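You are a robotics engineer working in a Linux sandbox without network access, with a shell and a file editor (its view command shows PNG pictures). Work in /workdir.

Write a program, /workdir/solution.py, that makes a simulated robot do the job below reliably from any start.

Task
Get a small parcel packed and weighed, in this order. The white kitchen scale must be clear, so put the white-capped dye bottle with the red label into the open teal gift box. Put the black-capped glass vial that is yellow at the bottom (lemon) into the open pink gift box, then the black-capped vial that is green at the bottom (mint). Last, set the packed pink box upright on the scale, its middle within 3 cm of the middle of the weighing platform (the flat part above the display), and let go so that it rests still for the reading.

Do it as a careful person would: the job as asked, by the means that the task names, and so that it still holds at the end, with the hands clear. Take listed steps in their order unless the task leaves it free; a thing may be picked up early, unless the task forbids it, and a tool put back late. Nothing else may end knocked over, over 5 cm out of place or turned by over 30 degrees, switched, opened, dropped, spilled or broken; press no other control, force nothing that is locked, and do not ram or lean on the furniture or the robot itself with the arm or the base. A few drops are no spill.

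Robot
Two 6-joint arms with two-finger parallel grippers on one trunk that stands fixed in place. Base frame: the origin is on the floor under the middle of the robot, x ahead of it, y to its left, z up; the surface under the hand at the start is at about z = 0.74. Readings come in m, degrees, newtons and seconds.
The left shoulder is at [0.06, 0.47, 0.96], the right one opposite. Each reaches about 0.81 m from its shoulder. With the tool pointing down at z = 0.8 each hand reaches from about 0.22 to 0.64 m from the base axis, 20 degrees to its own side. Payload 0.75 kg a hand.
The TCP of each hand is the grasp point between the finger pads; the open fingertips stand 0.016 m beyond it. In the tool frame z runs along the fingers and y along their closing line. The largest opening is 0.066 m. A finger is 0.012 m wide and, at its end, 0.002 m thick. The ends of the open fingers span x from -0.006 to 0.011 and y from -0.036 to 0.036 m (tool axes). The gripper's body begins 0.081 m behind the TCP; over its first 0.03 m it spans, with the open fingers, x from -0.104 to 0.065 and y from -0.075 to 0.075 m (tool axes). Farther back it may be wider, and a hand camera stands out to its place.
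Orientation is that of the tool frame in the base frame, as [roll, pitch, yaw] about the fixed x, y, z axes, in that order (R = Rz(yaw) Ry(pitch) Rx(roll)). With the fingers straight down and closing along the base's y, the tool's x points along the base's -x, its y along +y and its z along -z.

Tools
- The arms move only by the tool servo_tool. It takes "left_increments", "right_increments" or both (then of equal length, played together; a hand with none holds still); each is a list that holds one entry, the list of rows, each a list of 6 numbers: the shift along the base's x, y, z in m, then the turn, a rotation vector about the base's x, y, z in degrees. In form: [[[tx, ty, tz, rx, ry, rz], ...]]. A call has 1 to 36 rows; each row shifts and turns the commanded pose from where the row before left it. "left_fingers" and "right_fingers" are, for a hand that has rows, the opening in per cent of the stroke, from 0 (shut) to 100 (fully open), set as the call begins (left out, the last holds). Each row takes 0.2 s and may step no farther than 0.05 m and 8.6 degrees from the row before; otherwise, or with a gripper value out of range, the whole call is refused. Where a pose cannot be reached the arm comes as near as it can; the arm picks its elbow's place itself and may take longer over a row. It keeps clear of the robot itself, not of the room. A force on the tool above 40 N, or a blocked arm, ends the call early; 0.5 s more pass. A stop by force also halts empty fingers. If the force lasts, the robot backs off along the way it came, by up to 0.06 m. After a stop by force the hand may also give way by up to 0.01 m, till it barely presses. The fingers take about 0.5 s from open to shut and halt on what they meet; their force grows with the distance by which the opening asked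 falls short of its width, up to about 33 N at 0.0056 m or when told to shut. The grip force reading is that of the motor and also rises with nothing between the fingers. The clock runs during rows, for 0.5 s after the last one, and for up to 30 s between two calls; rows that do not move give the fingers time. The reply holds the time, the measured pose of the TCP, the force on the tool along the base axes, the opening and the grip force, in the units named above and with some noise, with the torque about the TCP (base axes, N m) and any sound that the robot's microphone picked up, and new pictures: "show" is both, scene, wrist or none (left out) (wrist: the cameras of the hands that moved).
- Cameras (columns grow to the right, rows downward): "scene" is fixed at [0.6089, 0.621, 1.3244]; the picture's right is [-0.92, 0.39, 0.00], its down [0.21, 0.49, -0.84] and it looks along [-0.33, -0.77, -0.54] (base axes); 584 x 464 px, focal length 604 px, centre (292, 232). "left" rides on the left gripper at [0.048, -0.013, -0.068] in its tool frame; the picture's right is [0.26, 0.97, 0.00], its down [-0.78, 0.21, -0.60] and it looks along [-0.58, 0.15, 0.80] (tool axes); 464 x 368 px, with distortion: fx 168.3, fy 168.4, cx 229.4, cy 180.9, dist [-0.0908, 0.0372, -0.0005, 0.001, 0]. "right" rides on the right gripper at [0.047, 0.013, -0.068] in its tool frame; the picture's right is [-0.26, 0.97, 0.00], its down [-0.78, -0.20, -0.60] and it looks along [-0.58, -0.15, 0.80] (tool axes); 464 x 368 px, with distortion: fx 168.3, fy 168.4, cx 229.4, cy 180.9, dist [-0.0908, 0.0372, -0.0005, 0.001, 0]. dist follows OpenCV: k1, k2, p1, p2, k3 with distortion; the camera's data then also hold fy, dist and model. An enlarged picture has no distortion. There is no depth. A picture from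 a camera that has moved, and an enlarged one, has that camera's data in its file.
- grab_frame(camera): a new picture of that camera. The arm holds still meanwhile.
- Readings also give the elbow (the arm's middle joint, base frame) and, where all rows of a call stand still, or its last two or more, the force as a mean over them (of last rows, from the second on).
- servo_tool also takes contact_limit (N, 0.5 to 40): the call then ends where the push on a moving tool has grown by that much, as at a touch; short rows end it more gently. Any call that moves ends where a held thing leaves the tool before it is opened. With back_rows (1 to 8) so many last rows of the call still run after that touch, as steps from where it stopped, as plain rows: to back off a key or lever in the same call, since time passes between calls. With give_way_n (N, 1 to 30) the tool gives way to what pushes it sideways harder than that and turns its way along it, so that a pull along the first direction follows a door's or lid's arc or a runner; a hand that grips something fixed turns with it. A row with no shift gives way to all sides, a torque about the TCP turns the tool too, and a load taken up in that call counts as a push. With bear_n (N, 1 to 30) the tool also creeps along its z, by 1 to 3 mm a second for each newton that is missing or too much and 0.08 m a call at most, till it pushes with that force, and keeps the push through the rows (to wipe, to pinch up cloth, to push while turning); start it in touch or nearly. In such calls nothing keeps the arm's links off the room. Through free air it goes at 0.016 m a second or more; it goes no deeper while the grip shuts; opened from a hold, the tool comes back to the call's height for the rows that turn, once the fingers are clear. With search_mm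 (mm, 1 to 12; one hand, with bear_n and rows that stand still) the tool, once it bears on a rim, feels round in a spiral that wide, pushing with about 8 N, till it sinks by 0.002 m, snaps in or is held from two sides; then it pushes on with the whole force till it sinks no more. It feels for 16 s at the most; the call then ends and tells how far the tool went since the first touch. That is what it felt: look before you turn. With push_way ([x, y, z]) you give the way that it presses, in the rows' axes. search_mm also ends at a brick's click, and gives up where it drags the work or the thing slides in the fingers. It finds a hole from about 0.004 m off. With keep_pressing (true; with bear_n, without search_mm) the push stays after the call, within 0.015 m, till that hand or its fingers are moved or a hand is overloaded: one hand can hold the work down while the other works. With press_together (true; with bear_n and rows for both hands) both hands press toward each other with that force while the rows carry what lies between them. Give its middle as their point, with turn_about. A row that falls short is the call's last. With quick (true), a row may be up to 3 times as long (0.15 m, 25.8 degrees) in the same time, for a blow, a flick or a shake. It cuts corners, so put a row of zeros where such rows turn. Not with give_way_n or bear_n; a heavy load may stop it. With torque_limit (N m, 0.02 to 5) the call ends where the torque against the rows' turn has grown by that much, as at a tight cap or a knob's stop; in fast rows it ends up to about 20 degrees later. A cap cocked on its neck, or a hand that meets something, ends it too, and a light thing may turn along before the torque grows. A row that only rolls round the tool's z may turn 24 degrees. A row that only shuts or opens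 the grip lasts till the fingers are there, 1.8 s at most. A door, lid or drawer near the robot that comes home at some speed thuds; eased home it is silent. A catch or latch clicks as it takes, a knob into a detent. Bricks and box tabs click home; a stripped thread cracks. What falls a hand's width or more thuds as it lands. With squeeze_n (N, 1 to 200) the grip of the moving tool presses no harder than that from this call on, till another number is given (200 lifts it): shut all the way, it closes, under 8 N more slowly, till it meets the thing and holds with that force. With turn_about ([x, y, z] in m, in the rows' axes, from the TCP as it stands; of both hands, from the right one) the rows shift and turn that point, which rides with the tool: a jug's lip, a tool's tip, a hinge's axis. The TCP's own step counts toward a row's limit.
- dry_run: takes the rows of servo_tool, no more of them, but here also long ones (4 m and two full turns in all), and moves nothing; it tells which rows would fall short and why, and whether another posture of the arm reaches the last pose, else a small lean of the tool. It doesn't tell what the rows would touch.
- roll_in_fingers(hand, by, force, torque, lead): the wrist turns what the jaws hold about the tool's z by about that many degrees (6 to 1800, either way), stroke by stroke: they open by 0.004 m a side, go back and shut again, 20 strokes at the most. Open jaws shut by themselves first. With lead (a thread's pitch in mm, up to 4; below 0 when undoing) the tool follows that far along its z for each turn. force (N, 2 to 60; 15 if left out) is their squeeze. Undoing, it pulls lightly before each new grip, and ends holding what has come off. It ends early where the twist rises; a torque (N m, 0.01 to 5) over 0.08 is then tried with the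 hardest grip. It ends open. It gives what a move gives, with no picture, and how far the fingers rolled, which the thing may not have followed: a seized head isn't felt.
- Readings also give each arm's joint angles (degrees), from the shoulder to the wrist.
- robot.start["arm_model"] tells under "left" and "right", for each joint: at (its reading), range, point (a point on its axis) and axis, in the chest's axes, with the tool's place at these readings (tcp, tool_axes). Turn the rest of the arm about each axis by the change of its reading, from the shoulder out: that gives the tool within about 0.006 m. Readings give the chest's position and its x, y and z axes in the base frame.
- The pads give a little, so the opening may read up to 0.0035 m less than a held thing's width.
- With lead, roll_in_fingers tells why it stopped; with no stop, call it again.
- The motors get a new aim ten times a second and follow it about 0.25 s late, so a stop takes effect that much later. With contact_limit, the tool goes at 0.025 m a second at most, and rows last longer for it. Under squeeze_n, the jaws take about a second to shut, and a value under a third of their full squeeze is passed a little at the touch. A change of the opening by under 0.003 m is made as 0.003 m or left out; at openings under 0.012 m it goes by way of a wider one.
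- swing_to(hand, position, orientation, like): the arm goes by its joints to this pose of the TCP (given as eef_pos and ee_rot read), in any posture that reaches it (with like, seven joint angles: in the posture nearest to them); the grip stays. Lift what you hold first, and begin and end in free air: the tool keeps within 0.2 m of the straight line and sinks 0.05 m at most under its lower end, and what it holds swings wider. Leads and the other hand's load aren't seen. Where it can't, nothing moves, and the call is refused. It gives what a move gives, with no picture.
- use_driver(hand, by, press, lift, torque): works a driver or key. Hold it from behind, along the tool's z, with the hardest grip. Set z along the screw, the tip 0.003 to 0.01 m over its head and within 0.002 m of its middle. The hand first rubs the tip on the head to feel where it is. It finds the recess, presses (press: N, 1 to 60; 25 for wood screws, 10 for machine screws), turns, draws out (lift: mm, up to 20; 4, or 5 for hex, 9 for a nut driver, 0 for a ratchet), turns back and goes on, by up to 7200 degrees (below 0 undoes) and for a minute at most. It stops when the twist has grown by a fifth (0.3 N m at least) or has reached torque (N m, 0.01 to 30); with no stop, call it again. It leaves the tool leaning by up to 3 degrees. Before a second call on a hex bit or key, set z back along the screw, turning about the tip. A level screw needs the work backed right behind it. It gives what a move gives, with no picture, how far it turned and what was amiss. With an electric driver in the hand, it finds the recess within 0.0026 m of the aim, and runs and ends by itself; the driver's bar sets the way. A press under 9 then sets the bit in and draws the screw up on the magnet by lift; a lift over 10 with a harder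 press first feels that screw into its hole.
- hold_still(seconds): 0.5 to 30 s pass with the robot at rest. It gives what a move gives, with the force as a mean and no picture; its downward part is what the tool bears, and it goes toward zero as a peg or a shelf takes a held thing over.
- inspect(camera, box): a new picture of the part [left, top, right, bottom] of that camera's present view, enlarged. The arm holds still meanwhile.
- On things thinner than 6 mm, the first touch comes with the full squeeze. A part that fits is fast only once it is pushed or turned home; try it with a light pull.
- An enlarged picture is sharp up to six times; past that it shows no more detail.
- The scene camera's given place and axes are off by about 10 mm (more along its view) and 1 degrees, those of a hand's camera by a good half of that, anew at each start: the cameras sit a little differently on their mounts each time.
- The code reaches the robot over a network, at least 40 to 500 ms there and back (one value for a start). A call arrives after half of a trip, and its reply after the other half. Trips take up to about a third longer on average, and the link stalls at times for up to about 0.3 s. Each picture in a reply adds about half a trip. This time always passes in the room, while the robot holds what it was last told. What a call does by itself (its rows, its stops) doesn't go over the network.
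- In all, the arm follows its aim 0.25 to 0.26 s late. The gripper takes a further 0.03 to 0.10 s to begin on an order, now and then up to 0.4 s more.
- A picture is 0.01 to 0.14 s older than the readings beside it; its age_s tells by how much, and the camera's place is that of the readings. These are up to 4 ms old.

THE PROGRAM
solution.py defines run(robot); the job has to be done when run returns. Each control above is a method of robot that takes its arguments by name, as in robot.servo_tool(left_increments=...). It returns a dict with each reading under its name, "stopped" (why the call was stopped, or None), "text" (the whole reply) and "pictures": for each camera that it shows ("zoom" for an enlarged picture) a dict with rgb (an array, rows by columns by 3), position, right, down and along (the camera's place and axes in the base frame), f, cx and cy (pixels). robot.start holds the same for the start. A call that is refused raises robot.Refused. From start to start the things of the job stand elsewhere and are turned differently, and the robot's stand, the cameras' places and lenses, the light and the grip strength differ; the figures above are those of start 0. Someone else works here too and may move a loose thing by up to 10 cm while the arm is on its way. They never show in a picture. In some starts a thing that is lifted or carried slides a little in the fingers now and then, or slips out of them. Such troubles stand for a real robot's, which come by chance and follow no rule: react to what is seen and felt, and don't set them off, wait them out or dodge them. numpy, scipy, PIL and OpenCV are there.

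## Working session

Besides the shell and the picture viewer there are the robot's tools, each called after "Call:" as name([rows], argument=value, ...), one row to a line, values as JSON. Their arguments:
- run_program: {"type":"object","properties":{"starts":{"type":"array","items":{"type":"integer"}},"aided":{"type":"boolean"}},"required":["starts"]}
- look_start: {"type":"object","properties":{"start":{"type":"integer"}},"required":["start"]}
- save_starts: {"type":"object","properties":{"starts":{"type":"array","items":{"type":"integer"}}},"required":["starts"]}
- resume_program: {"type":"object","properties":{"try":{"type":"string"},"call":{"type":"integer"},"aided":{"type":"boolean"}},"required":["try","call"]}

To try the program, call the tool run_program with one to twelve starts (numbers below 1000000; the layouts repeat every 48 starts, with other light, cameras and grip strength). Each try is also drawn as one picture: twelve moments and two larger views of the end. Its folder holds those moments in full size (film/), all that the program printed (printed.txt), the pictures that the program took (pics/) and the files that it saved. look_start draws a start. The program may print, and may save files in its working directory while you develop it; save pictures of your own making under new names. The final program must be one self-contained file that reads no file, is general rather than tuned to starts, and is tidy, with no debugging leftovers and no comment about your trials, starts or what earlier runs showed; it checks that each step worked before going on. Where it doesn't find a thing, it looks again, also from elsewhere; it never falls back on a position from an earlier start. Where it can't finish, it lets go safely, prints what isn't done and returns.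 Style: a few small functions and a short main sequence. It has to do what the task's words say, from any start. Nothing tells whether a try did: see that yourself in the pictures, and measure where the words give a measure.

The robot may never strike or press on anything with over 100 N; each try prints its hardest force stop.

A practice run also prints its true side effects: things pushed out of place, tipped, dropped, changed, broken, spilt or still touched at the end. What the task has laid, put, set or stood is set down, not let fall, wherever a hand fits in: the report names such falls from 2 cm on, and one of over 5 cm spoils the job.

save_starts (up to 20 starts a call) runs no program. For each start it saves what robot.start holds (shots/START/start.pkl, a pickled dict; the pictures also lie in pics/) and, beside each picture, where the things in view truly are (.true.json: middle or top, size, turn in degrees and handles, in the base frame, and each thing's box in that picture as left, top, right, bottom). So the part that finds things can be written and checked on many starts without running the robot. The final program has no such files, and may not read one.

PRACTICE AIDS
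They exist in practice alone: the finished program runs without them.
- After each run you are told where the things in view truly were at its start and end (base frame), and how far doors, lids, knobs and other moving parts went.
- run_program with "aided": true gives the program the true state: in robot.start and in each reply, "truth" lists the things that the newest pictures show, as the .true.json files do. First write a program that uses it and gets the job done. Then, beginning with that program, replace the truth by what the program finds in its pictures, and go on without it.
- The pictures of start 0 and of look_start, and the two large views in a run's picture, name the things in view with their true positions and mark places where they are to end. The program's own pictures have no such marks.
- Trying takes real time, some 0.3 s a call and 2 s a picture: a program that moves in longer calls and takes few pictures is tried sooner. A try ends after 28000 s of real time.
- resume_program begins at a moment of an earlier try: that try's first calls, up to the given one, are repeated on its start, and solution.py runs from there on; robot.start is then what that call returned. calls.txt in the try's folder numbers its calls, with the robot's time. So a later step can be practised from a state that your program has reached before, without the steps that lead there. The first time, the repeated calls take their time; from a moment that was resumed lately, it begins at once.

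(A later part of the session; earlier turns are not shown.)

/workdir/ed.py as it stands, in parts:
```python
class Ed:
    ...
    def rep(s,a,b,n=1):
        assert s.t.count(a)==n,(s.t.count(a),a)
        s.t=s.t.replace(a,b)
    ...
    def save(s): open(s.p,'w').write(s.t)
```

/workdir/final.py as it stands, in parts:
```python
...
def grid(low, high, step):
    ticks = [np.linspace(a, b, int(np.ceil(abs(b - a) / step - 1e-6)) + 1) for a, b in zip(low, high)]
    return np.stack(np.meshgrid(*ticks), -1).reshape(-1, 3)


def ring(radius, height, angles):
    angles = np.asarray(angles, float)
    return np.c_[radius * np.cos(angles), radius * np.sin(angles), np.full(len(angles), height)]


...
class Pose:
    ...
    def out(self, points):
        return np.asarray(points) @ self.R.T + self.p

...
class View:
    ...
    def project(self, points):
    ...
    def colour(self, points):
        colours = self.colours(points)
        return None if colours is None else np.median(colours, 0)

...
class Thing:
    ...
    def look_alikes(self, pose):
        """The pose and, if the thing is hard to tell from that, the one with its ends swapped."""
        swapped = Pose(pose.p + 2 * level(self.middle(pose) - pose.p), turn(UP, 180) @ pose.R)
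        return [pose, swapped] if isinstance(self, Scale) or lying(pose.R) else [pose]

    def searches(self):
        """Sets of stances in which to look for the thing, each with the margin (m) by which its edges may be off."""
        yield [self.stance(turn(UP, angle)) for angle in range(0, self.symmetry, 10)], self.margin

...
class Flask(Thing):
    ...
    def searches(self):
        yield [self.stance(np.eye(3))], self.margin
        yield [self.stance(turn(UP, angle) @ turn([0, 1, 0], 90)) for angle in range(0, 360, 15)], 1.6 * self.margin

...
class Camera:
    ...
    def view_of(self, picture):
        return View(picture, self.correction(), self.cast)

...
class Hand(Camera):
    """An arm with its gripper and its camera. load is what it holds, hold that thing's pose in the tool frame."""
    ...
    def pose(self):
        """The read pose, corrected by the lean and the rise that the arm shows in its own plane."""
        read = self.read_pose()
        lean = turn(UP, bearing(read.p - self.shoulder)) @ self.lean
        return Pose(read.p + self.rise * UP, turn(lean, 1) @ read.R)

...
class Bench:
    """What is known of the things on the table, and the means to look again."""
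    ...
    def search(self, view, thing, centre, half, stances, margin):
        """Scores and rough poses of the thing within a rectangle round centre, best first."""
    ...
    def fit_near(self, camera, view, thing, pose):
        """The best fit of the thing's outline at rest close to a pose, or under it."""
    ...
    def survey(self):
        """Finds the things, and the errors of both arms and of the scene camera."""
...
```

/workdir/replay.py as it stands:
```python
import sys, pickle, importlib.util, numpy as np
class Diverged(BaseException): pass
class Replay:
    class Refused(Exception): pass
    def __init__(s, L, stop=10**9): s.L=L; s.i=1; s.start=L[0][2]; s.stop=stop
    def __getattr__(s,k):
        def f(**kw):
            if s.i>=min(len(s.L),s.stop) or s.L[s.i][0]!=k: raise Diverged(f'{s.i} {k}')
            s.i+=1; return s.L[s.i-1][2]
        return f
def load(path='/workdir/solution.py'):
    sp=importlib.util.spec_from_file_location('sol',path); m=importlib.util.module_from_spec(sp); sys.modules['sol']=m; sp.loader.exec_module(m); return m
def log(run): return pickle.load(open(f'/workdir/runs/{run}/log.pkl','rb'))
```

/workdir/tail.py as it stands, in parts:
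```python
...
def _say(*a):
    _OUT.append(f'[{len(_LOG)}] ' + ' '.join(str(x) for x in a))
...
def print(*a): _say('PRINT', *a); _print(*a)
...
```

View /workdir/runs/023_start107/film.png

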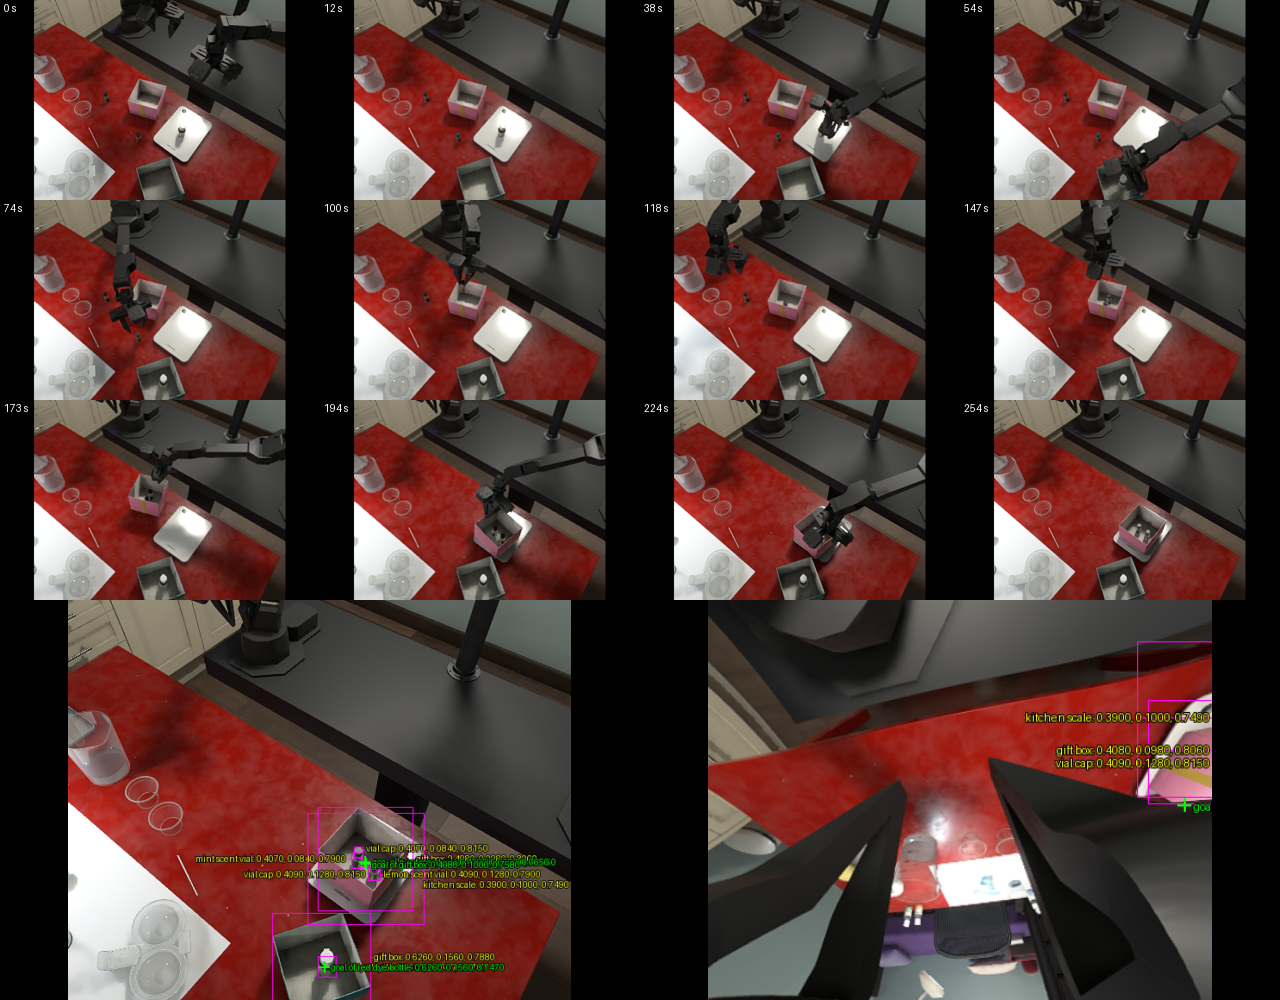

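```bash
cd /workdir && grep -v ' fit ' runs/023_start107/dev.txt | awk -F'[][]' '$2>=102' | cut -c1-150; cat t29.py
```

```text
[102]   mv r [0. 0. 0.] 0d 66.66666666666666 -> [ 362.7 -115.   793.7] F [-0. -2.  5.] gap 0.0438 t146 
[103]   mv r [  0.   0. 174.] 0d  -> [ 361.9 -115.9  944.5] F [-0.  0. -8.] gap 0.0438 t147 
[104] SPOT right pink box m1.00 s0.80 [ 0.375 -0.112  0.74 ] 
[105] SPOT right mint vial m0.95 s1.00 [ 0.363 -0.116  0.741] 
[105] CARRY 0.89
[105] CARRY 0.89
[105] CARRY 0.89
[105] CARRY 0.89
[105] CARRY 0.89
[105] CARRY 0.889
[105] CARRY 0.89
[105] CARRY 0.889
[105] CARRY 0.89
[105] CARRY 0.89
[105] CARRY 0.89
[105] CARRY 0.89
[105] CARRY 0.89
[105] CARRY 0.889
[105] CARRY 0.889
[105] CARRY 0.889
[105] CARRY 0.889
[105] CARRY 0.89
[105] CARRY 0.889
[105] CARRY 0.889
[105] CARRY 0.889
[105] CARRY 0.889
[105] CARRY 0.89
[105] CARRY 0.89
[105] CARRY 0.89
[105] CARRY 0.89
[105] CARRY 0.891
[105] PLAN pink box left head-75 tilt32 0.2s
[106]   mv r [-161.9 -284.1   55.2] 15d  -> [ 204.1 -397.9 1023.4] F [8. 6. 5.] gap 0.0438 t152 
[107]   mv l [ 213.8 -361.7  -63.9] 8d  -> [411.2  44.  931. ] F [-12.  15.  -3.] gap 0.0526 t155 
[108] SPOT left pink box m0.90 s0.51 [ 0.381 -0.117  0.739] 
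[108] SPOT left scale m0.98 s0.51 [0.385 0.095 0.739] 
[109]   mv l [-108.2 -118.8   11.3] 74d  -> [305.3 -74.6 925.1] F [ 12. -20.   0.] gap 0.0526 t159 
[110]   mv l [-2.3 -0.2 17.2] 3d  -> [302.4 -77.4 939.4] F [ 12. -22.  -0.] gap 0.0526 t160 
[111]   mv l [0. 0. 0.] 0d 51.515151515151516 -> [302.  -77.3 939.2] F [  9. -16.  -2.] gap 0.0335 t162 
[112] SPOT left pink box m0.93 s0.90 [ 0.37  -0.109  0.741] 
[112] CARRY 0.887
[112] CARRY 0.887
[112] CARRY 0.885
[112] CARRY 0.884
[112] PLAN pink box left head-67 tilt32 0.0s
[113]   mv l [  8.4 -55.    3.1] 9d  -> [ 310.6 -126.3  959.6] F [-10.  22.  -4.] gap 0.0335 t163 
[114]   mv l [ -0.2  -6.  -55.8] 3d  -> [ 308.8 -132.9  907.4] F [-7. 18.  0.] gap 0.0335 t164 
[115] SPOT left pink box m0.90 s0.57 [ 0.368 -0.112  0.738] 
[116]   mv l [  0.5  -0.5 -40.3] 0d  -> [ 310.3 -137.4  873.2] F [ 3. -6.  6.] gap 0.0335 t166 
[117]   mv l [-1.   4.  -8.1] 1d  -> [ 307.9 -133.6  862.2] F [ 2. -6.  5.] gap 0.0335 t167 
[118] SPOT left pink box m0.82 s0.53 [ 0.368 -0.11   0.739] 
[119]   mv l [  1.9   2.6 -23.7] 0d  -> [ 309.6 -131.9  840.3] F [ 2. -5.  6.] gap 0.0335 t168 
[120]   mv l [ 0.2  0.9 -3.8] 0d  -> [ 309.4 -131.1  836.7] F [ 1. -6.  6.] gap 0.0335 t169 
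[121]   mv l [0. 0. 0.] 0d 0.0 -> [ 309.8 -130.7  835.8] F [-3.  5.  6.] gap 0.0022 t170 
[121] GRIP pink box 0.0022 [ 2.3 -0.1  7.6]
[121] PLACE pink box 0.19 [0.392 0.032 0.849] head-7
[121] CARRY 0.884
[122]   mv l [ 0.   0.  78.5] 0d  -> [ 307.4 -125.   873.6] F [ -1.   0. -11.] gap 0.0023 t173 
[123]   mv l [ 84.4 156.7  12.7] 60d  -> [393.7  27.1 901.8] F [ 10. -19.  -5.] gap 0.0023 t181 
[125] SPOT scene scale m0.78 s0.42 [0.407 0.096 0.742] 
[125] PLACE pink box 0.14 [0.414 0.032 0.852] head-7
[126]   mv l [ 20.7   4.8 -15.5] 4d  -> [412.6  32.5 907. ] F [-11.  17.  -0.] gap 0.0023 t183 
[128] SPOT scene scale m0.79 s0.39 [0.407 0.096 0.742] 
[128] PLACE pink box 0.13 [0.414 0.032 0.852] head-7
[129]   mv l [  1.8  -0.6 -25.2] 2d  -> [416.7  31.  886.6] F [-3.  3.  3.] gap 0.0023 t186 
[130]   mv l [-2.3  0.9 -6.8] 1d  -> [416.2  31.  880.8] F [ 3. -3.  4.] gap 0.0023 t187 
[131]   mv l [ 0.  0. -3.] 0d  -> [416.   31.8 878. ] F [ 2. -3.  5.] gap 0.0023 t188 
[132]   mv l [ 0.  0. -3.] 0d  -> [416.   31.8 874.5] F [ 2. -5.  5.] gap 0.0023 t188 
[133]   mv l [ 0.  0. -3.] 0d  -> [415.9  31.8 871.8] F [ 3. -4.  5.] gap 0.0023 t189 
[134]   mv l [ 0.  0. -3.] 0d  -> [415.8  31.3 868. ] F [ 4. -4.  5.] gap 0.0023 t190 
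[135]   mv l [ 0.  0. -3.] 0d  -> [415.5  31.5 864.8] F [ 3. -4.  5.] gap 0.0023 t191 
[136]   mv l [ 0.  0. -3.] 0d  -> [415.1  32.3 861.4] F [ 2. -4.  5.] gap 0.0023 t192 
[137]   mv l [ 0.  0. -3.] 0d  -> [415.2  32.  858.8] F [ 2. -3.  4.] gap 0.0023 t193 
[138]   mv l [ 0.  0. -3.] 0d  -> [415.1  31.8 856.4] F [ 1. -3.  4.] gap 0.0023 t194 
[139]   mv l [ 0.  0. -3.] 0d  -> [415.4  31.4 855.5] F [ 1. -4.  7.] gap 0.0022 t195 
[139] TOUCH pink box [ 1.  -0.5  0.7]
[140]   mv l [0. 0. 0.] 0d 51.515151515151516 -> [415.5  31.3 854.8] F [ 2. -4.  6.] gap 0.0342 t196 
[141]   mv l [  0.    0.  115.5] 0d  -> [412.5  33.7 940.8] F [ 0.  1. -9.] gap 0.0342 t198 
[142]   mv l [ 1.9 -1.8  1.5] 26d  -> [415.5  29.8 966.9] F [-17.  21.  -6.] gap 0.0342 t200 
[143]  search scale 0.12 [0.65, 0.47, 0.35, 0.29] 0.1s
[143]  search scale 0.3 [0.61, 0.54, 0.33, 0.31] 0.8s
[143] SPOT left scale None
[143] SPOT left pink box m0.79 s0.82 [0.43  0.093 0.753] 
[144]  search scale 0.12 [0.35, 0.34, 0.29, 0.28] 0.1s
[144]  search scale 0.3 [0.4, 0.39, 0.34, 0.33] 1.0s
[144] SPOT scene scale None
[144] SPOT scene pink box m0.85 s0.99 [0.445 0.086 0.743] 
[145]   mv l [ 30.9  91.8 -24.6] 89d  -> [448.8 120.8 927.6] F [10. -7. -3.] gap 0.0342 t208 
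[146]   mv l [-2.4  0.8 14.7] 4d  -> [447.7 121.9 940.5] F [ 20. -16.   1.] gap 0.0342 t209 
[147]  search scale 0.12 [0.6, 0.36, 0.31, 0.27] 0.1s
[147] SPOT left scale m0.64 s0.50 [0.392 0.095 0.74 ] 
[147] SPOT left pink box m0.83 s0.82 [0.437 0.09  0.758] 
[147] CARRY 0.886
[147] CARRY 0.886
[147] CARRY 0.886
[147] CARRY 0.887
[147] CARRY 0.887
[147] CARRY 0.887
[147] CARRY 0.887
[147] PLAN pink box left head-8 tilt0 0.1s
[148]   mv l [-38.   40.2   1.8] 98d  -> [406.8 162.4 947.5] F [-5.  4. -7.] gap 0.0342 t215 
[149]   mv l [ 2.9 -0.3 -5.2] 4d  -> [411.6 160.2 947. ] F [ 12. -11.   3.] gap 0.0342 t216 
[150] SPOT left pink box m0.84 s0.80 [0.438 0.093 0.758] 
[150] SPOT left teal box m0.71 s0.47 [0.621 0.166 0.741] 
[151]  search scale 0.12 [0.36, 0.33, 0.31, 0.31] 0.1s
[151] SPOT scene scale m0.57 s0.26 [0.406 0.096 0.74 ] 
[152]   mv l [38.8 -2.5 -4.7] 10d  -> [447.4 160.  948.8] F [-17.  12.  -5.] gap 0.0342 t219 
[153]   mv l [0. 0. 0.] 0d 51.515151515151516 -> [447.7 159.8 949.1] F [-16.  13.  -4.] gap 0.0342 t220 
[154] SPOT left teal box m0.85 s0.40 [0.625 0.166 0.739] 
[154]  search pink box 0.12 [0.57, 0.39, 0.36, 0.3] 0.1s
[154] SPOT left pink box m0.66 s0.62 [0.443 0.091 0.758] 
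[154] CARRY 0.886
[154] CARRY 0.886
[154] CARRY 0.886
[154] CARRY 0.886
[154] CARRY 0.886
[154] CARRY 0.886
[154] CARRY 0.886
[154] PLAN pink box left head-8 tilt0 0.1s
[155]   mv l [  8.1  -5.1 -29.9] 1d  -> [455.2 157.6 920.5] F [-14.  12.  -1.] gap 0.0342 t221 
[156] SPOT left teal box m0.88 s0.38 [0.627 0.166 0.739] 
[156] SPOT left pink box m0.81 s0.48 [0.437 0.09  0.757] 
[157]   mv l [ -4.8  -2.7 -37.3] 0d  -> [454.7 151.9 888.2] F [ 5. -2.  6.] gap 0.0342 t223 
[158]   mv l [-4.3  3.  -7. ] 1d  -> [450.5 155.5 877.8] F [ 6. -4.  4.] gap 0.0342 t224 
[159] SPOT left teal box m0.90 s0.36 [0.627 0.166 0.739] 
[160] SPOT scene pink box m0.78 s0.49 [0.451 0.091 0.758] 
[161]   mv l [ -0.1  -0.6 -24.6] 0d  -> [450.6 154.9 854.7] F [ 4. -3.  6.] gap 0.0342 t226 
[162]   mv l [-0.2  0.  -3.5] 0d  -> [450.1 155.5 850. ] F [-3.  2.  5.] gap 0.0342 t226 
[163]   mv l [0. 0. 0.] 0d 0.0 -> [449.9 155.4 849.8] F [-3.  3.  5.] gap 0.0022 t228 
[163] GRIP pink box 0.0022 [ 2.5 -0.4  6.6]
[163] PLACE pink box 0.07 [0.41  0.161 0.85 ] head2
[163] CARRY 0.885
[164]   mv l [ 0.   0.  65.1] 0d  -> [445.4 158.7 890.3] F [ -1.   1. -12.] gap 0.0022 t230 
[165]   mv l [-34.9   2.7  -3.4] 10d  -> [413.1 159.4 893.2] F [ 18. -15.  -3.] gap 0.0022 t233 
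[167] SPOT scene scale m0.90 s0.28 [0.406 0.096 0.74 ] 
[167] PLACE pink box 0.05 [0.41  0.161 0.85 ] head2
[168]   mv l [ -2.6   2.  -14.3] 1d  -> [410.1 160.2 886.6] F [ 9. -8. -2.] gap 0.0022 t235 
[169]   mv l [ 0.4  1.2 -9.7] 1d  -> [410.9 160.4 886.3] F [-5.  4.  1.] gap 0.0022 t236 
[170]   mv l [-0.4  1.  -9.4] 1d  -> [410.7 160.7 879.5] F [-3.  2.  2.] gap 0.0022 t237 
[171]   mv l [ 0.  0. -3.] 0d  -> [410.7 160.6 877.2] F [-1.  0.  4.] gap 0.0022 t238 
[172]   mv l [ 0.  0. -3.] 0d  -> [411.1 160.6 874.4] F [ 3. -2.  5.] gap 0.0022 t239 
[173]   mv l [ 0.  0. -3.] 0d  -> [411.2 160.9 871.4] F [ 2. -2.  5.] gap 0.0022 t240 
[174]   mv l [ 0.  0. -3.] 0d  -> [411.1 160.9 868.5] F [ 2. -2.  4.] gap 0.0022 t241 
[175]   mv l [ 0.  0. -3.] 0d  -> [411.1 161.5 864.7] F [ 3. -2.  5.] gap 0.0022 t242 
[176]   mv l [ 0.  0. -3.] 0d  -> [411.  161.2 861.7] F [-1. -0.  4.] gap 0.0022 t243 
[177]   mv l [ 0.  0. -3.] 0d  -> [411.7 160.5 859.1] F [ 3. -4.  4.] gap 0.0022 t244 
[178]   mv l [ 0.  0. -3.] 0d  -> [411.  161.3 856.4] F [ 2. -4.  5.] gap 0.0022 t245 
[179]   mv l [ 0.  0. -3.] 0d  -> [411.5 161.4 853.7] F [ 2. -2.  4.] gap 0.0022 t246 
[180]   mv l [ 0.  0. -3.] 0d  -> [411.8 161.3 851.1] F [-0.  0.  6.] gap 0.0022 t246 
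[181]   mv l [ 0.  0. -3.] 0d  -> [412.5 160.9 850.2] F [ 4. -4.  8.] gap 0.0022 t247 
[181] TOUCH pink box [ 2.  -0.5 -1.7]
[182]   mv l [0. 0. 0.] 0d 51.515151515151516 -> [412.5 161.3 848. ] F [-1.  0.  5.] gap 0.0342 t248 
[183]   mv l [  0.    0.  122.3] 0d  -> [409.5 165.2 947.8] F [-1.  1. -8.] gap 0.0342 t250 
[184] SPOT left scale m1.00 s0.21 [0.391 0.097 0.74 ] 
[184] SPOT left pink box m0.75 s0.66 [0.412 0.097 0.757] 
[184] PRINT The parcel is packed and stands on the scale.
[185]   mv l [-209.5  234.8   54.5] 3d  -> [ 205.7  394.6 1025.8] F [10. -6.  5.] gap 0.0342 t254 
[185] WALL {'servo_tool': 218.44135284423828, 'grab_frame': 38.20697236061096, 'inspect': 12.209534645080566} 27.367821541
import sys,re,numpy as np
from replay import log
for run in sys.argv[1:]:
    L=log(run); T=open(f'runs/{run}/dev.txt').read().split('\n')
    g=[l for l in T if 'GRIP pink' in l][-1]; i=int(g[1:g.index(']')]); t=[l for l in T if 'TOUCH pink' in l][-1]; j=int(t[1:t.index(']')])
    h='left' if 'left_increments' in L[i-1][1] else 'right'
    def box(k,ref):
        b=[t for t in L[k][2]['truth'] if t['name']=='gift box']; return min(b,key=lambda t:np.linalg.norm(np.array(t['centre'])-ref))
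    def rel(k):
        from scipy.spatial.transform import Rotation as Ro
        r=L[k][2]; p=np.array(r[h+'_eef_pos']); b=box(k,p); R=Ro.from_euler('xyz',r[h+'_ee_rot'],degrees=True).as_matrix(); y=R[:,1]*[1,1,0]; y/=np.linalg.norm(y); x=np.cross(y,[0,0,1]); d=np.array(b['centre'])-p
        return (np.array([d@x,d@y,d[2]])*1000).round(0),b['tilt']
    spots=[l for l in T if 'SPOT' in l and 'pink' in l and int(l[1:l.index(']')])<i][-1]
    sc=[l for l in T if 'SPOT' in l and 'scale m' in l and int(l[1:l.index(']')])<j][-2:]
    pan=[t for t in L[0][2]['truth'] if 'pan' in t['name']][0]['top']
    print(run,h,'end off',((np.array(box(j,pan)['centre'])-pan)*1000).round(0)[:2],'| grip',*rel(i-1),'lift',*rel(i),'carried',*rel(i+1),'down',*rel(j-1),'free',*rel(j)); print('   ',spots,'|',g,'|',t); print('   ',*sc)
```

```bash
cd /workdir && cat replay.py ed.py; grep ' fit ' runs/023_start107/dev.txt | awk -F'[][]' '$2==4' | cut -c1-150; ls runs | sed 's/_start.*//' | sort | uniq -c | tail -12
```

```text
import sys, pickle, importlib.util, numpy as np
class Diverged(BaseException): pass
class Replay:
    class Refused(Exception): pass
    def __init__(s, L, stop=10**9): s.L=L; s.i=1; s.start=L[0][2]; s.stop=stop
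    def __getattr__(s,k):
        def f(**kw):
            if s.i>=min(len(s.L),s.stop) or s.L[s.i][0]!=k: raise Diverged(f'{s.i} {k}')
            s.i+=1; return s.L[s.i-1][2]
        return f
def load(path='/workdir/solution.py'):
    sp=importlib.util.spec_from_file_location('sol',path); m=importlib.util.module_from_spec(sp); sys.modules['sol']=m; sp.loader.exec_module(m); return m
def log(run): return pickle.load(open(f'/workdir/runs/{run}/log.pkl','rb'))
class Ed:
    def __init__(s,p='/workdir/final.py'): s.p=p; s.t=open(p).read()
    def rep(s,a,b,n=1):
        assert s.t.count(a)==n,(s.t.count(a),a)
        s.t=s.t.replace(a,b)
    def between(s,a,b,new):
        assert s.t.count(a)==1,(s.t.count(a),a)
        i=s.t.index(a); j=s.t.index(b,i); s.t=s.t[:i]+new+s.t[j:]
    def save(s): open(s.p,'w').write(s.t)
[4]  fit scene pink box m0.90 s1.00 True [ 0.387 -0.108  0.74 ] err  tilt [ 0.  -0.3] yaw19
[4]  fit scene teal box m0.94 s0.65 None [0.641 0.154 0.744] err  tilt [0.2 1.7] yaw57
[4]  fit scene teal box m0.93 s0.65 None [0.641 0.156 0.744] err  tilt [0. 1.] yaw56
[4]  fit scene teal box m0.44 s0.82 False [ 0.777 -0.047  0.742] err  tilt [-0.4  0.2] yaw-0
[4]  fit scene scale m0.61 s1.00 False [0.404 0.101 0.739] err  tilt [ 0.3 -0.6] yaw-0
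[4]  fit scene scale m0.48 s1.00 False [0.405 0.101 0.739] err  tilt [ 0.1 -0.5] yaw-180
[4]  fit scene scale m0.50 s0.68 False [0.656 0.169 0.741] err  tilt [0.4 0.4] yaw57
[4]  fit scene scale m0.72 s0.42 None [0.655 0.169 0.74 ] err  tilt [0. 0.] yaw-123
[4]  fit scene scale m0.50 s0.68 False [0.656 0.169 0.741] err  tilt [0.4 0.4] yaw57
[4]  fit scene scale m0.72 s0.42 None [0.655 0.169 0.74 ] err  tilt [0. 0.] yaw-123
     12 012
     12 013
     12 014
     10 015
     12 016
     12 017
      4 018
      1 019
      1 020
      6 021
     12 022
     12 023
```

```bash
cd /workdir && cat > t52.py <<'E'
import sys,glob,numpy as np,copy
from replay import *
m=load(sys.argv[1])
runs=sorted(r[5:] for p in sys.argv[2:] for r in glob.glob('runs/'+p))
E=[]
for run in runs:
    try: L=log(run)
    except Exception: continue
    T=L[0][2].get('truth')
    if not T: continue
    rb=Replay(L); b=m.Bench(rb)
    try: b.survey()
    except Diverged as d: print(run,'div',d); continue
    pan=np.array([t for t in T if 'pan' in t['name']][0]['top']); sc=pan-[.018,0,.018]
    pic=[r[2]['pictures']['scene'] for r in L[1:] if r[0]=='grab_frame' and r[1]['camera']=='scene'][0]
    for h in b.hands: h.reading=[r[2] for r in L[1:] if r[0]=='grab_frame' and r[1]['camera']=='scene'][0]
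    v=b.scene.view_of(pic)
    f=b.fit_near(b.scene,v,b.scale,m.Pose(sc,np.eye(3)))
    e=(f.pose.p-sc)*1000; E.append(np.hypot(*e[:2]))
    print(run,'scene err on scale',e.round(0),f'm{f.match:.2f}',f.marks,'offset',(b.scene.offset*1000).round(0),'hand est',((b.scale.pose.p-sc)*1000).round(0),flush=True)
print(np.percentile(E,[50,80,95,100]).round(1))
E
(python3 t52.py final.py '022_*' '016_*' > o1.txt 2>&1 &  python3 t52.py final.py '017_*' '015_*' > o2.txt 2>&1; wait); cat o1.txt o2.txt
```

```text
Traceback (most recent call last):
  File "/workdir/t52.py", line 18, in <module>
    f=b.fit_near(b.scene,v,b.scale,m.Pose(sc,np.eye(3)))
  File "/workdir/final.py", line 881, in fit_near
    self.mask(camera, view, thing, middle)
    ~~~~~~~~~^^^^^^^^^^^^^^^^^^^^^^^^^^^^^
  File "/workdir/final.py", line 848, in mask
    screens = camera.screens()
  File "/workdir/final.py", line 596, in screens
    return [part for hand in self.hands for part in hand.screens() + hand.arm()]
                                                    ~~~~~~~~~~~~^^
  File "/workdir/final.py", line 634, in screens
    tool = self.pose()
  File "/workdir/final.py", line 625, in pose
    read = self.read_pose()
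  File "/workdir/final.py", line 614, in read_pose
    R = Rotation.from_euler("xyz", self.reading[self.name + "_ee_rot"], degrees=True).as_matrix()
                                   ~~~~~~~~~~~~^^^^^^^^^^^^^^^^^^^^^^^
KeyError: 'left_ee_rot'
Traceback (most recent call last):
  File "/workdir/t52.py", line 18, in <module>
    f=b.fit_near(b.scene,v,b.scale,m.Pose(sc,np.eye(3)))
  File "/workdir/final.py", line 881, in fit_near
    self.mask(camera, view, thing, middle)
    ~~~~~~~~~^^^^^^^^^^^^^^^^^^^^^^^^^^^^^
  File "/workdir/final.py", line 848, in mask
    screens = camera.screens()
  File "/workdir/final.py", line 596, in screens
    return [part for hand in self.hands for part in hand.screens() + hand.arm()]
                                                    ~~~~~~~~~~~~^^
  File "/workdir/final.py", line 634, in screens
    tool = self.pose()
  File "/workdir/final.py", line 625, in pose
    read = self.read_pose()
  File "/workdir/final.py", line 614, in read_pose
    R = Rotation.from_euler("xyz", self.reading[self.name + "_ee_rot"], degrees=True).as_matrix()
                                   ~~~~~~~~~~~~^^^^^^^^^^^^^^^^^^^^^^^
KeyError: 'left_ee_rot'
```

```bash
cd /workdir && sed -i "s/    for h in b.hands: h.reading=.*/    for h in b.hands: h.reading=[r[2] for r in L[:4] if r[0]!='grab_frame'][-1]/" t52.py && (python3 t52.py final.py '022_*' '016_*' > o1.txt 2>&1 &  python3 t52.py final.py '017_*' '015_*' > o2.txt 2>&1; wait); cat o1.txt o2.txt
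```

```text
016_start0 scene err on scale [-0. -3. -2.] m0.96 True offset [ -9.  -6. -10.] hand est [1. 0. 1.]
016_start16 scene err on scale [-4. -7. -6.] m0.98 True offset [-25. -22.  10.] hand est [ -2. -11.   0.]
016_start20 div 12 inspect
016_start64 div 12 inspect
016_start65 scene err on scale [13.  8. -2.] m0.95 True offset [11.  2. 16.] hand est [8. 5. 1.]
016_start66 scene err on scale [3. 7. 1.] m0.93 True offset [15. -6. -5.] hand est [0. 5. 1.]
016_start67 scene err on scale [-1. -5. -1.] m0.91 True offset [ 2. 14. 14.] hand est [-0. -2.  0.]
016_start68 scene err on scale [ 1.  1. -1.] m0.98 True offset [-2. -0.  9.] hand est [1. 2. 1.]
016_start69 scene err on scale [ 9.  2. -1.] m0.75 True offset [ 9. 12. -2.] hand est [8. 2. 1.]
016_start70 scene err on scale [-5.  6.  2.] m0.96 True offset [ -7. -14. -20.] hand est [2. 2. 1.]
016_start71 scene err on scale [-0.  3.  1.] m0.94 True offset [ 8. 15. 12.] hand est [-2.  2.  2.]
016_start72 scene err on scale [-1.  7. -2.] m0.95 True offset [-8. 13. 20.] hand est [1. 8. 1.]
022_start80 scene err on scale [ 7.  3. -1.] m0.98 True offset [ 3. 12.  7.] hand est [-4. -2.  3.]
022_start85 scene err on scale [2. 6. 1.] m0.80 True offset [ 6. 15. -5.] hand est [ 2.  6. -1.]
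022_start89 scene err on scale [2. 7. 4.] m0.96 True offset [ 20. -12.  -3.] hand est [0. 6. 3.]
022_start91 scene err on scale [ 7. -9.  2.] m0.67 False offset [ 14. -26.  33.] hand est [ 4. -7. -1.]
022_start92 scene err on scale [3. 8. 1.] m0.95 True offset [ -6.   4. -12.] hand est [2. 7. 0.]
022_start93 scene err on scale [-0.  4. -2.] m0.94 True offset [-7.  8.  3.] hand est [-1.  4.  2.]
022_start94 scene err on scale [ 3. -0.  3.] m0.97 True offset [ 21. -16. -14.] hand est [-0.  0.  1.]
022_start95 scene err on scale [ 2. -6.  0.] m0.97 True offset [-7.  6. -9.] hand est [ 1. -6.  0.]
022_start96 scene err on scale [ 1. -0. -2.] m0.95 True offset [ 5. -5.  4.] hand est [ 1. -0.  1.]
022_start97 scene err on scale [ -2. -14.  -1.] m0.94 True offset [  2. -31.   0.] hand est [-2. -8.  3.]
022_start98 scene err on scale [1. 4. 2.] m0.95 True offset [-17.  -3.   1.] hand est [-3.  5.  3.]
022_start99 scene err on scale [ 2. -2.  1.] m0.90 True offset [26.  2. -3.] hand est [ 3.  1. -1.]
[ 6.6  8.3 14.1 15. ]
015_start54 scene err on scale [ 5. 14. -3.] m0.97 True offset [ 9. 16. 20.] hand est [ 7. 14.  1.]
015_start55 scene err on scale [  3. -11.   4.] m0.95 True offset [ 20. -12.  -2.] hand est [2. 4. 3.]
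015_start56 scene err on scale [-1.  4.  3.] m0.99 True offset [ 26.   5. -10.] hand est [-3.  5.  1.]
015_start57 scene err on scale [ -8. -10.  -1.] m0.92 True offset [  1. -13.   1.] hand est [-6. -8.  1.]
015_start58 scene err on scale [ 6. -2. -0.] m0.96 True offset [-1.  2.  7.] hand est [8. 1. 1.]
015_start59 scene err on scale [ 4. -2.  3.] m0.98 True offset [ 5. -4. -7.] hand est [-0. -1.  3.]
015_start60 scene err on scale [ 4. -1.  1.] m0.94 True offset [ 12.  -8. -23.] hand est [5. 3. 0.]
015_start61 scene err on scale [ 3.  7. -4.] m0.98 True offset [-12.   3.   3.] hand est [-0.  5.  2.]
015_start62 scene err on scale [-5. -8.  1.] m0.97 True offset [-17. -15.  -2.] hand est [-5. -8.  1.]
015_start63 scene err on scale [ 3. -2. -0.] m0.92 True offset [-10.  -3.  16.] hand est [4. 0. 1.]
017_start64 div 12 inspect
017_start72 scene err on scale [-0.  4. -1.] m0.95 True offset [-7. 10. 20.] hand est [2. 7. 1.]
017_start73 scene err on scale [ 1.  3. -2.] m0.90 True offset [13. 11.  0.] hand est [-0.  1. -2.]
017_start74 scene err on scale [-2. -8.  1.] m0.98 True offset [12. -0.  4.] hand est [-2. -9.  2.]
017_start75 scene err on scale [-1. -4. -0.] m0.93 True offset [ 4.  5. 12.] hand est [ 2. -2.  1.]
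017_start76 scene err on scale [-2. -7.  1.] m0.95 True offset [ 7.  2. -9.] hand est [-3. -5.  1.]
017_start77 scene err on scale [ 8. 15. -2.] m0.97 True offset [ 7. -2.  3.] hand est [ 5. 13. -0.]
017_start78 scene err on scale [-1.  1. -5.] m0.92 True offset [ 8. 11. -1.] hand est [-1. -1.  2.]
017_start79 scene err on scale [ 5. -3.  1.] m0.94 True offset [ 10. -24.  -3.] hand est [ 5. -1.  1.]
017_start80 scene err on scale [ 7.  3. -2.] m0.98 True offset [ 2. 11.  8.] hand est [-3. -2.  3.]
017_start81 scene err on scale [-3.  1.  0.] m0.98 True offset [-11.  12.   5.] hand est [-2.  2.  1.]
017_start82 scene err on scale [-0.  6.  2.] m0.97 True offset [ 14. -20.   3.] hand est [-2.  5.  2.]
[ 6.3  9.1 15.  17.2]
```

```bash
cd /workdir && cat > t53.py <<'E'
import sys,glob,numpy as np,cv2
from replay import *
m=load('final.py')
ims=[]
for run,sc in (('023_start107',[.39,.1,.74]),('022_start91',[.29,.2,.74])):
    L=log(run); rb=Replay(L); b=m.Bench(rb)
    pic=[r[2]['pictures']['scene'] for r in L[1:] if r[0]=='grab_frame' and r[1]['camera']=='scene'][0]
    for h in b.hands: h.reading=[r[2] for r in L[:4] if r[0]!='grab_frame'][-1]
    v=b.scene.view_of(pic)
    for c,r in b.search(v,b.scale,m.WORK_MIDDLE,m.WORK_HALF,*next(b.scale.searches()))[:1]:
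        f=max((b.fit_near(b.scene,v,b.scale,p) for p in b.scale.look_alikes(r)),key=lambda f:f.match)
    print(run,f.pose.p,f.match,f.marks)
    s=b.scale; angles, strip = np.arange(12) * np.pi / 6, m.grid([0, -0.022, 0], [0.008, 0.022, 0], 0.004)
    for a,c in ((m.ring(0.005, 0, angles) + s.button, m.ring(0.014, 0, angles) + s.button),(strip - [0.087, 0, 0], strip - [0.068, 0, 0])):
        print([v.colour(f.pose.out(p+s.height*m.UP)) for p in (a,c)])
    u=v.project(f.pose.p).astype(int); im=pic['rgb'][max(u[1]-100,0):u[1]+100,u[0]-110:u[0]+110]; im=cv2.resize(im,(550,500),interpolation=cv2.INTER_CUBIC); ims.append(im)
cv2.imwrite('o.png',np.hstack(ims)[...,::-1])
E
python3 t53.py
```

```text
023_start107 [0.4043269  0.10106754 0.73879697] 0.606344801049924 False
[array([161.76962, 160.75201, 161.32297], dtype=float32), array([261.61288, 259.42065, 266.87103], dtype=float32)]
[array([263.53534, 260.3733 , 270.6544 ], dtype=float32), array([263.8072 , 260.62454, 270.97943], dtype=float32)]
022_start91 [0.28041016 0.21750695 0.71444681] 0.6712328767123288 False
[array([47.404358, 48.121796, 49.06543 ], dtype=float32), array([49.15615 , 49.569824, 50.6603  ], dtype=float32)]
[array([50.724014, 50.958855, 52.672016], dtype=float32), array([149.47214, 149.20416, 146.26035], dtype=float32)]
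```

View /workdir/o.png

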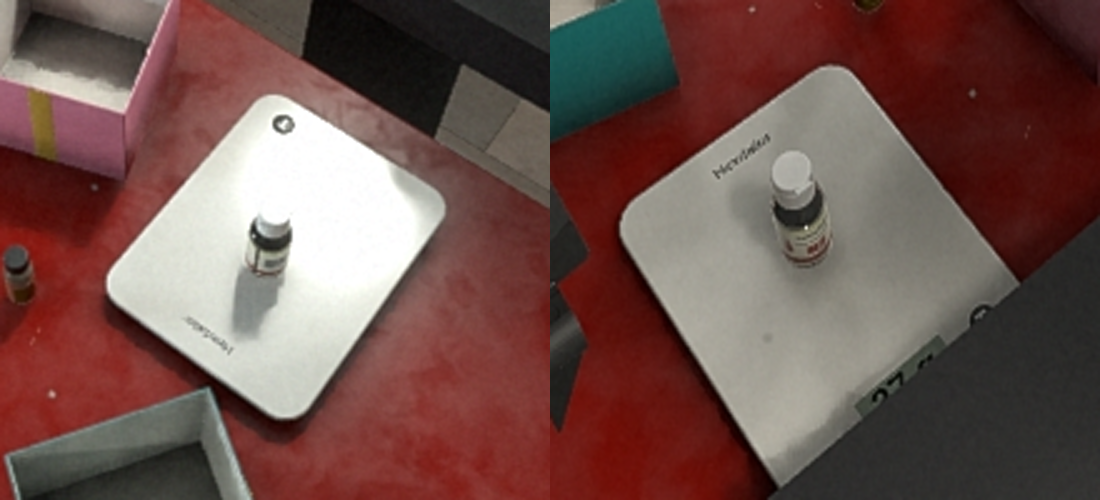

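```bash
cd /workdir && cp final.py final_v6.py && python3 - <<'E'
from ed import Ed
e=Ed()
e.rep('''            if mark is not None and beside is not None:
                verdicts''','''            if mark is not None and beside is not None and mark.min() < 240:  # glare may wash a mark out
                verdicts''')
e.save()
E
python3 t53.py; cat tail_drop.py; for f in $(grep -l "slipped" runs/01[0-7]_*/dev.txt runs/02[23]_*/dev.txt); do echo "$f: $(awk '/GRIP/{g=$0;n=0;split($1,a,"[][]");s=a[2]} /  mv /{n++;l=$0} /PRINT.*slipped/{print n, "moves after grip;", $6,$7, substr(l,1,62)}' $f)"; done
```

```text
023_start107 [0.4043269  0.10106754 0.73879697] 0.606344801049924 True
[array([161.76962, 160.75201, 161.32297], dtype=float32), array([261.61288, 259.42065, 266.87103], dtype=float32)]
[array([263.53534, 260.3733 , 270.6544 ], dtype=float32), array([263.8072 , 260.62454, 270.97943], dtype=float32)]
022_start91 [0.28041016 0.21750695 0.71444681] 0.6712328767123288 False
[array([47.404358, 48.121796, 49.06543 ], dtype=float32), array([49.15615 , 49.569824, 50.6603  ], dtype=float32)]
[array([50.724014, 50.958855, 52.672016], dtype=float32), array([149.47214, 149.20416, 146.26035], dtype=float32)]

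# forced drop over the box
_sink0, _dropped = Hand.sink, set()
def _sink(self, goal, near):
    if self.load and self.load.name in DROP and self.load.name not in _dropped:
        _dropped.add(self.load.name)
        rng = np.random.default_rng(int(abs(self.read_pose().p[0]) * 1e5))
        self.step(np.r_[rng.uniform(-.012, .012, 2), -rng.uniform(0, .05)])
        t, self.load = self.load, None
        self.step(gap=.05); self.load = t
        self.step(gap=0)
    return _sink0(self, goal, near)
Hand.sink = _sink
DROP = ('lemon vial', 'mint vial')
runs/011_start10/dev.txt: 1 moves after grip; mint vial [91]   mv r [  0.   0. 174.] 0d  -> [ 422.3 -232.8  911.7] F [
1 moves after grip; mint vial [111]   mv r [  0.    0.  210.3] 0d  -> [ 380.6 -229.9  863. ]
runs/011_start4/dev.txt: 1 moves after grip; mint vial [89]   mv r [  0.    0.  171.9] 0d  -> [ 420.9 -231.5  899.4] 
runs/012_start11/dev.txt: 1 moves after grip; lemon vial [56]   mv r [  0.    0.  171.8] 9d  -> [529.5 -25.5 900.7] F [
1 moves after grip; mint vial [110]   mv r [  0.    0.  169.1] 0d  -> [ 470.3 -281.7  921.8]
runs/012_start12/dev.txt: 1 moves after grip; lemon vial [57]   mv l [  0.    0.  172.9] 0d  -> [481.9  77.3 889.4] F [
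1 moves after grip; lemon vial [74]   mv l [  0.    0.  170.1] 0d  -> [480.7  90.3 909.1] F [
runs/012_start16/dev.txt: 1 moves after grip; dye bottle [24]   mv l [  0.    0.  130.9] 0d  -> [398.7 138.7 952.1] F [
runs/013_start32/dev.txt: 1 moves after grip; lemon vial [55]   mv l [  0.    0.  165.8] 0d  -> [480.9  20.  926. ] F [
runs/015_start56/dev.txt: 1 moves after grip; mint vial [88]   mv r [  0.    0.  170.1] 0d  -> [ 371.5 -235.7  906.1] 
runs/016_start0/dev.txt: 2 moves after grip; pink box [119]   mv l [ 15.7 222.4   5.7] 20d  -> [296.3 125.4 912.6] F
runs/016_start66/dev.txt: 1 moves after grip; lemon vial [58]   mv r [  0.    0.  177.1] 4d  -> [486.4  16.4 925.1] F [
1 moves after grip; mint vial [106]   mv r [  0.   0. 168.] 0d  -> [ 421.6 -231.5  891.1] F 
runs/017_start64/dev.txt: 1 moves after grip; pink box [144]   mv l [  0.    0.  148.2] 2d  -> [ 326.9 -122.4  910. ]
runs/017_start77/dev.txt: 2 moves after grip; lemon vial [56]   mv l [-211.6  -38.6    2.2] 50d  -> [366.   -1.3 945.8]
runs/017_start79/dev.txt: 1 moves after grip; mint vial [88]   mv r [  0.   0. 173.] 0d  -> [ 418.5 -180.8  888. ] F [
runs/017_start80/dev.txt: 3 moves after grip; lemon vial [56]   mv l [ 33.7 -57.4 -12.1] 1d  -> [317.3 -99.7 954.3] F [
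runs/017_start81/dev.txt: 1 moves after grip; mint vial [88]   mv r [  0.   0. 170.] 0d  -> [ 418.2 -233.7  893.3] F [
runs/022_start92/dev.txt: 1 moves after grip; lemon vial [62]   mv r [  0.    0.  171.7] 9d  -> [528.2 -24.5 901. ] F [
runs/023_start104/dev.txt: 1 moves after grip; lemon vial [52]   mv l [  0.    0.  169.5] 0d  -> [434.4  21.5 934.8] F [
```

```bash
cd /workdir && cat > tail_drop2.py <<'E'

# forced drop somewhere on the carry
_step0, _plan = Hand.step, {}
def _step(self, shift=np.zeros(3), rotation=np.zeros(3), gap=None):
    if not _plan:
        rng = np.random.default_rng(int(abs(self.robot.start['left_eef_pos'][0]) * 1e5) + 7)
        for n in rng.choice(['dye bottle', 'lemon vial', 'mint vial', 'pink box'], 2, replace=False):
            _plan[n] = [int(rng.integers(0, 2)), rng.uniform(.35, .9)]
        _say('FORCED', _plan)
    if self.load and self.load.name in _plan:
        p = _plan[self.load.name]; p[0] -= 1
        if p[0] == -1:
            _step0(self, shift * p[1], rotation * p[1])
            t, self.load = self.load, None
            _say('FORCED DROP', t.name)
            _step0(self, shift * .05, gap=t.width + .008)
            self.load = t
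            return _step0(self, shift * (.95 - p[1]), rotation * (1 - p[1]), gap=0) if t.name != 'pink box' else _step0(self, gap=0)
    return _step0(self, shift, rotation, gap)
Hand.step = _step
E
cat final.py tail.py tail_drop2.py > solution.py && python3 -m py_compile solution.py && echo ok
```

```text
ok
```

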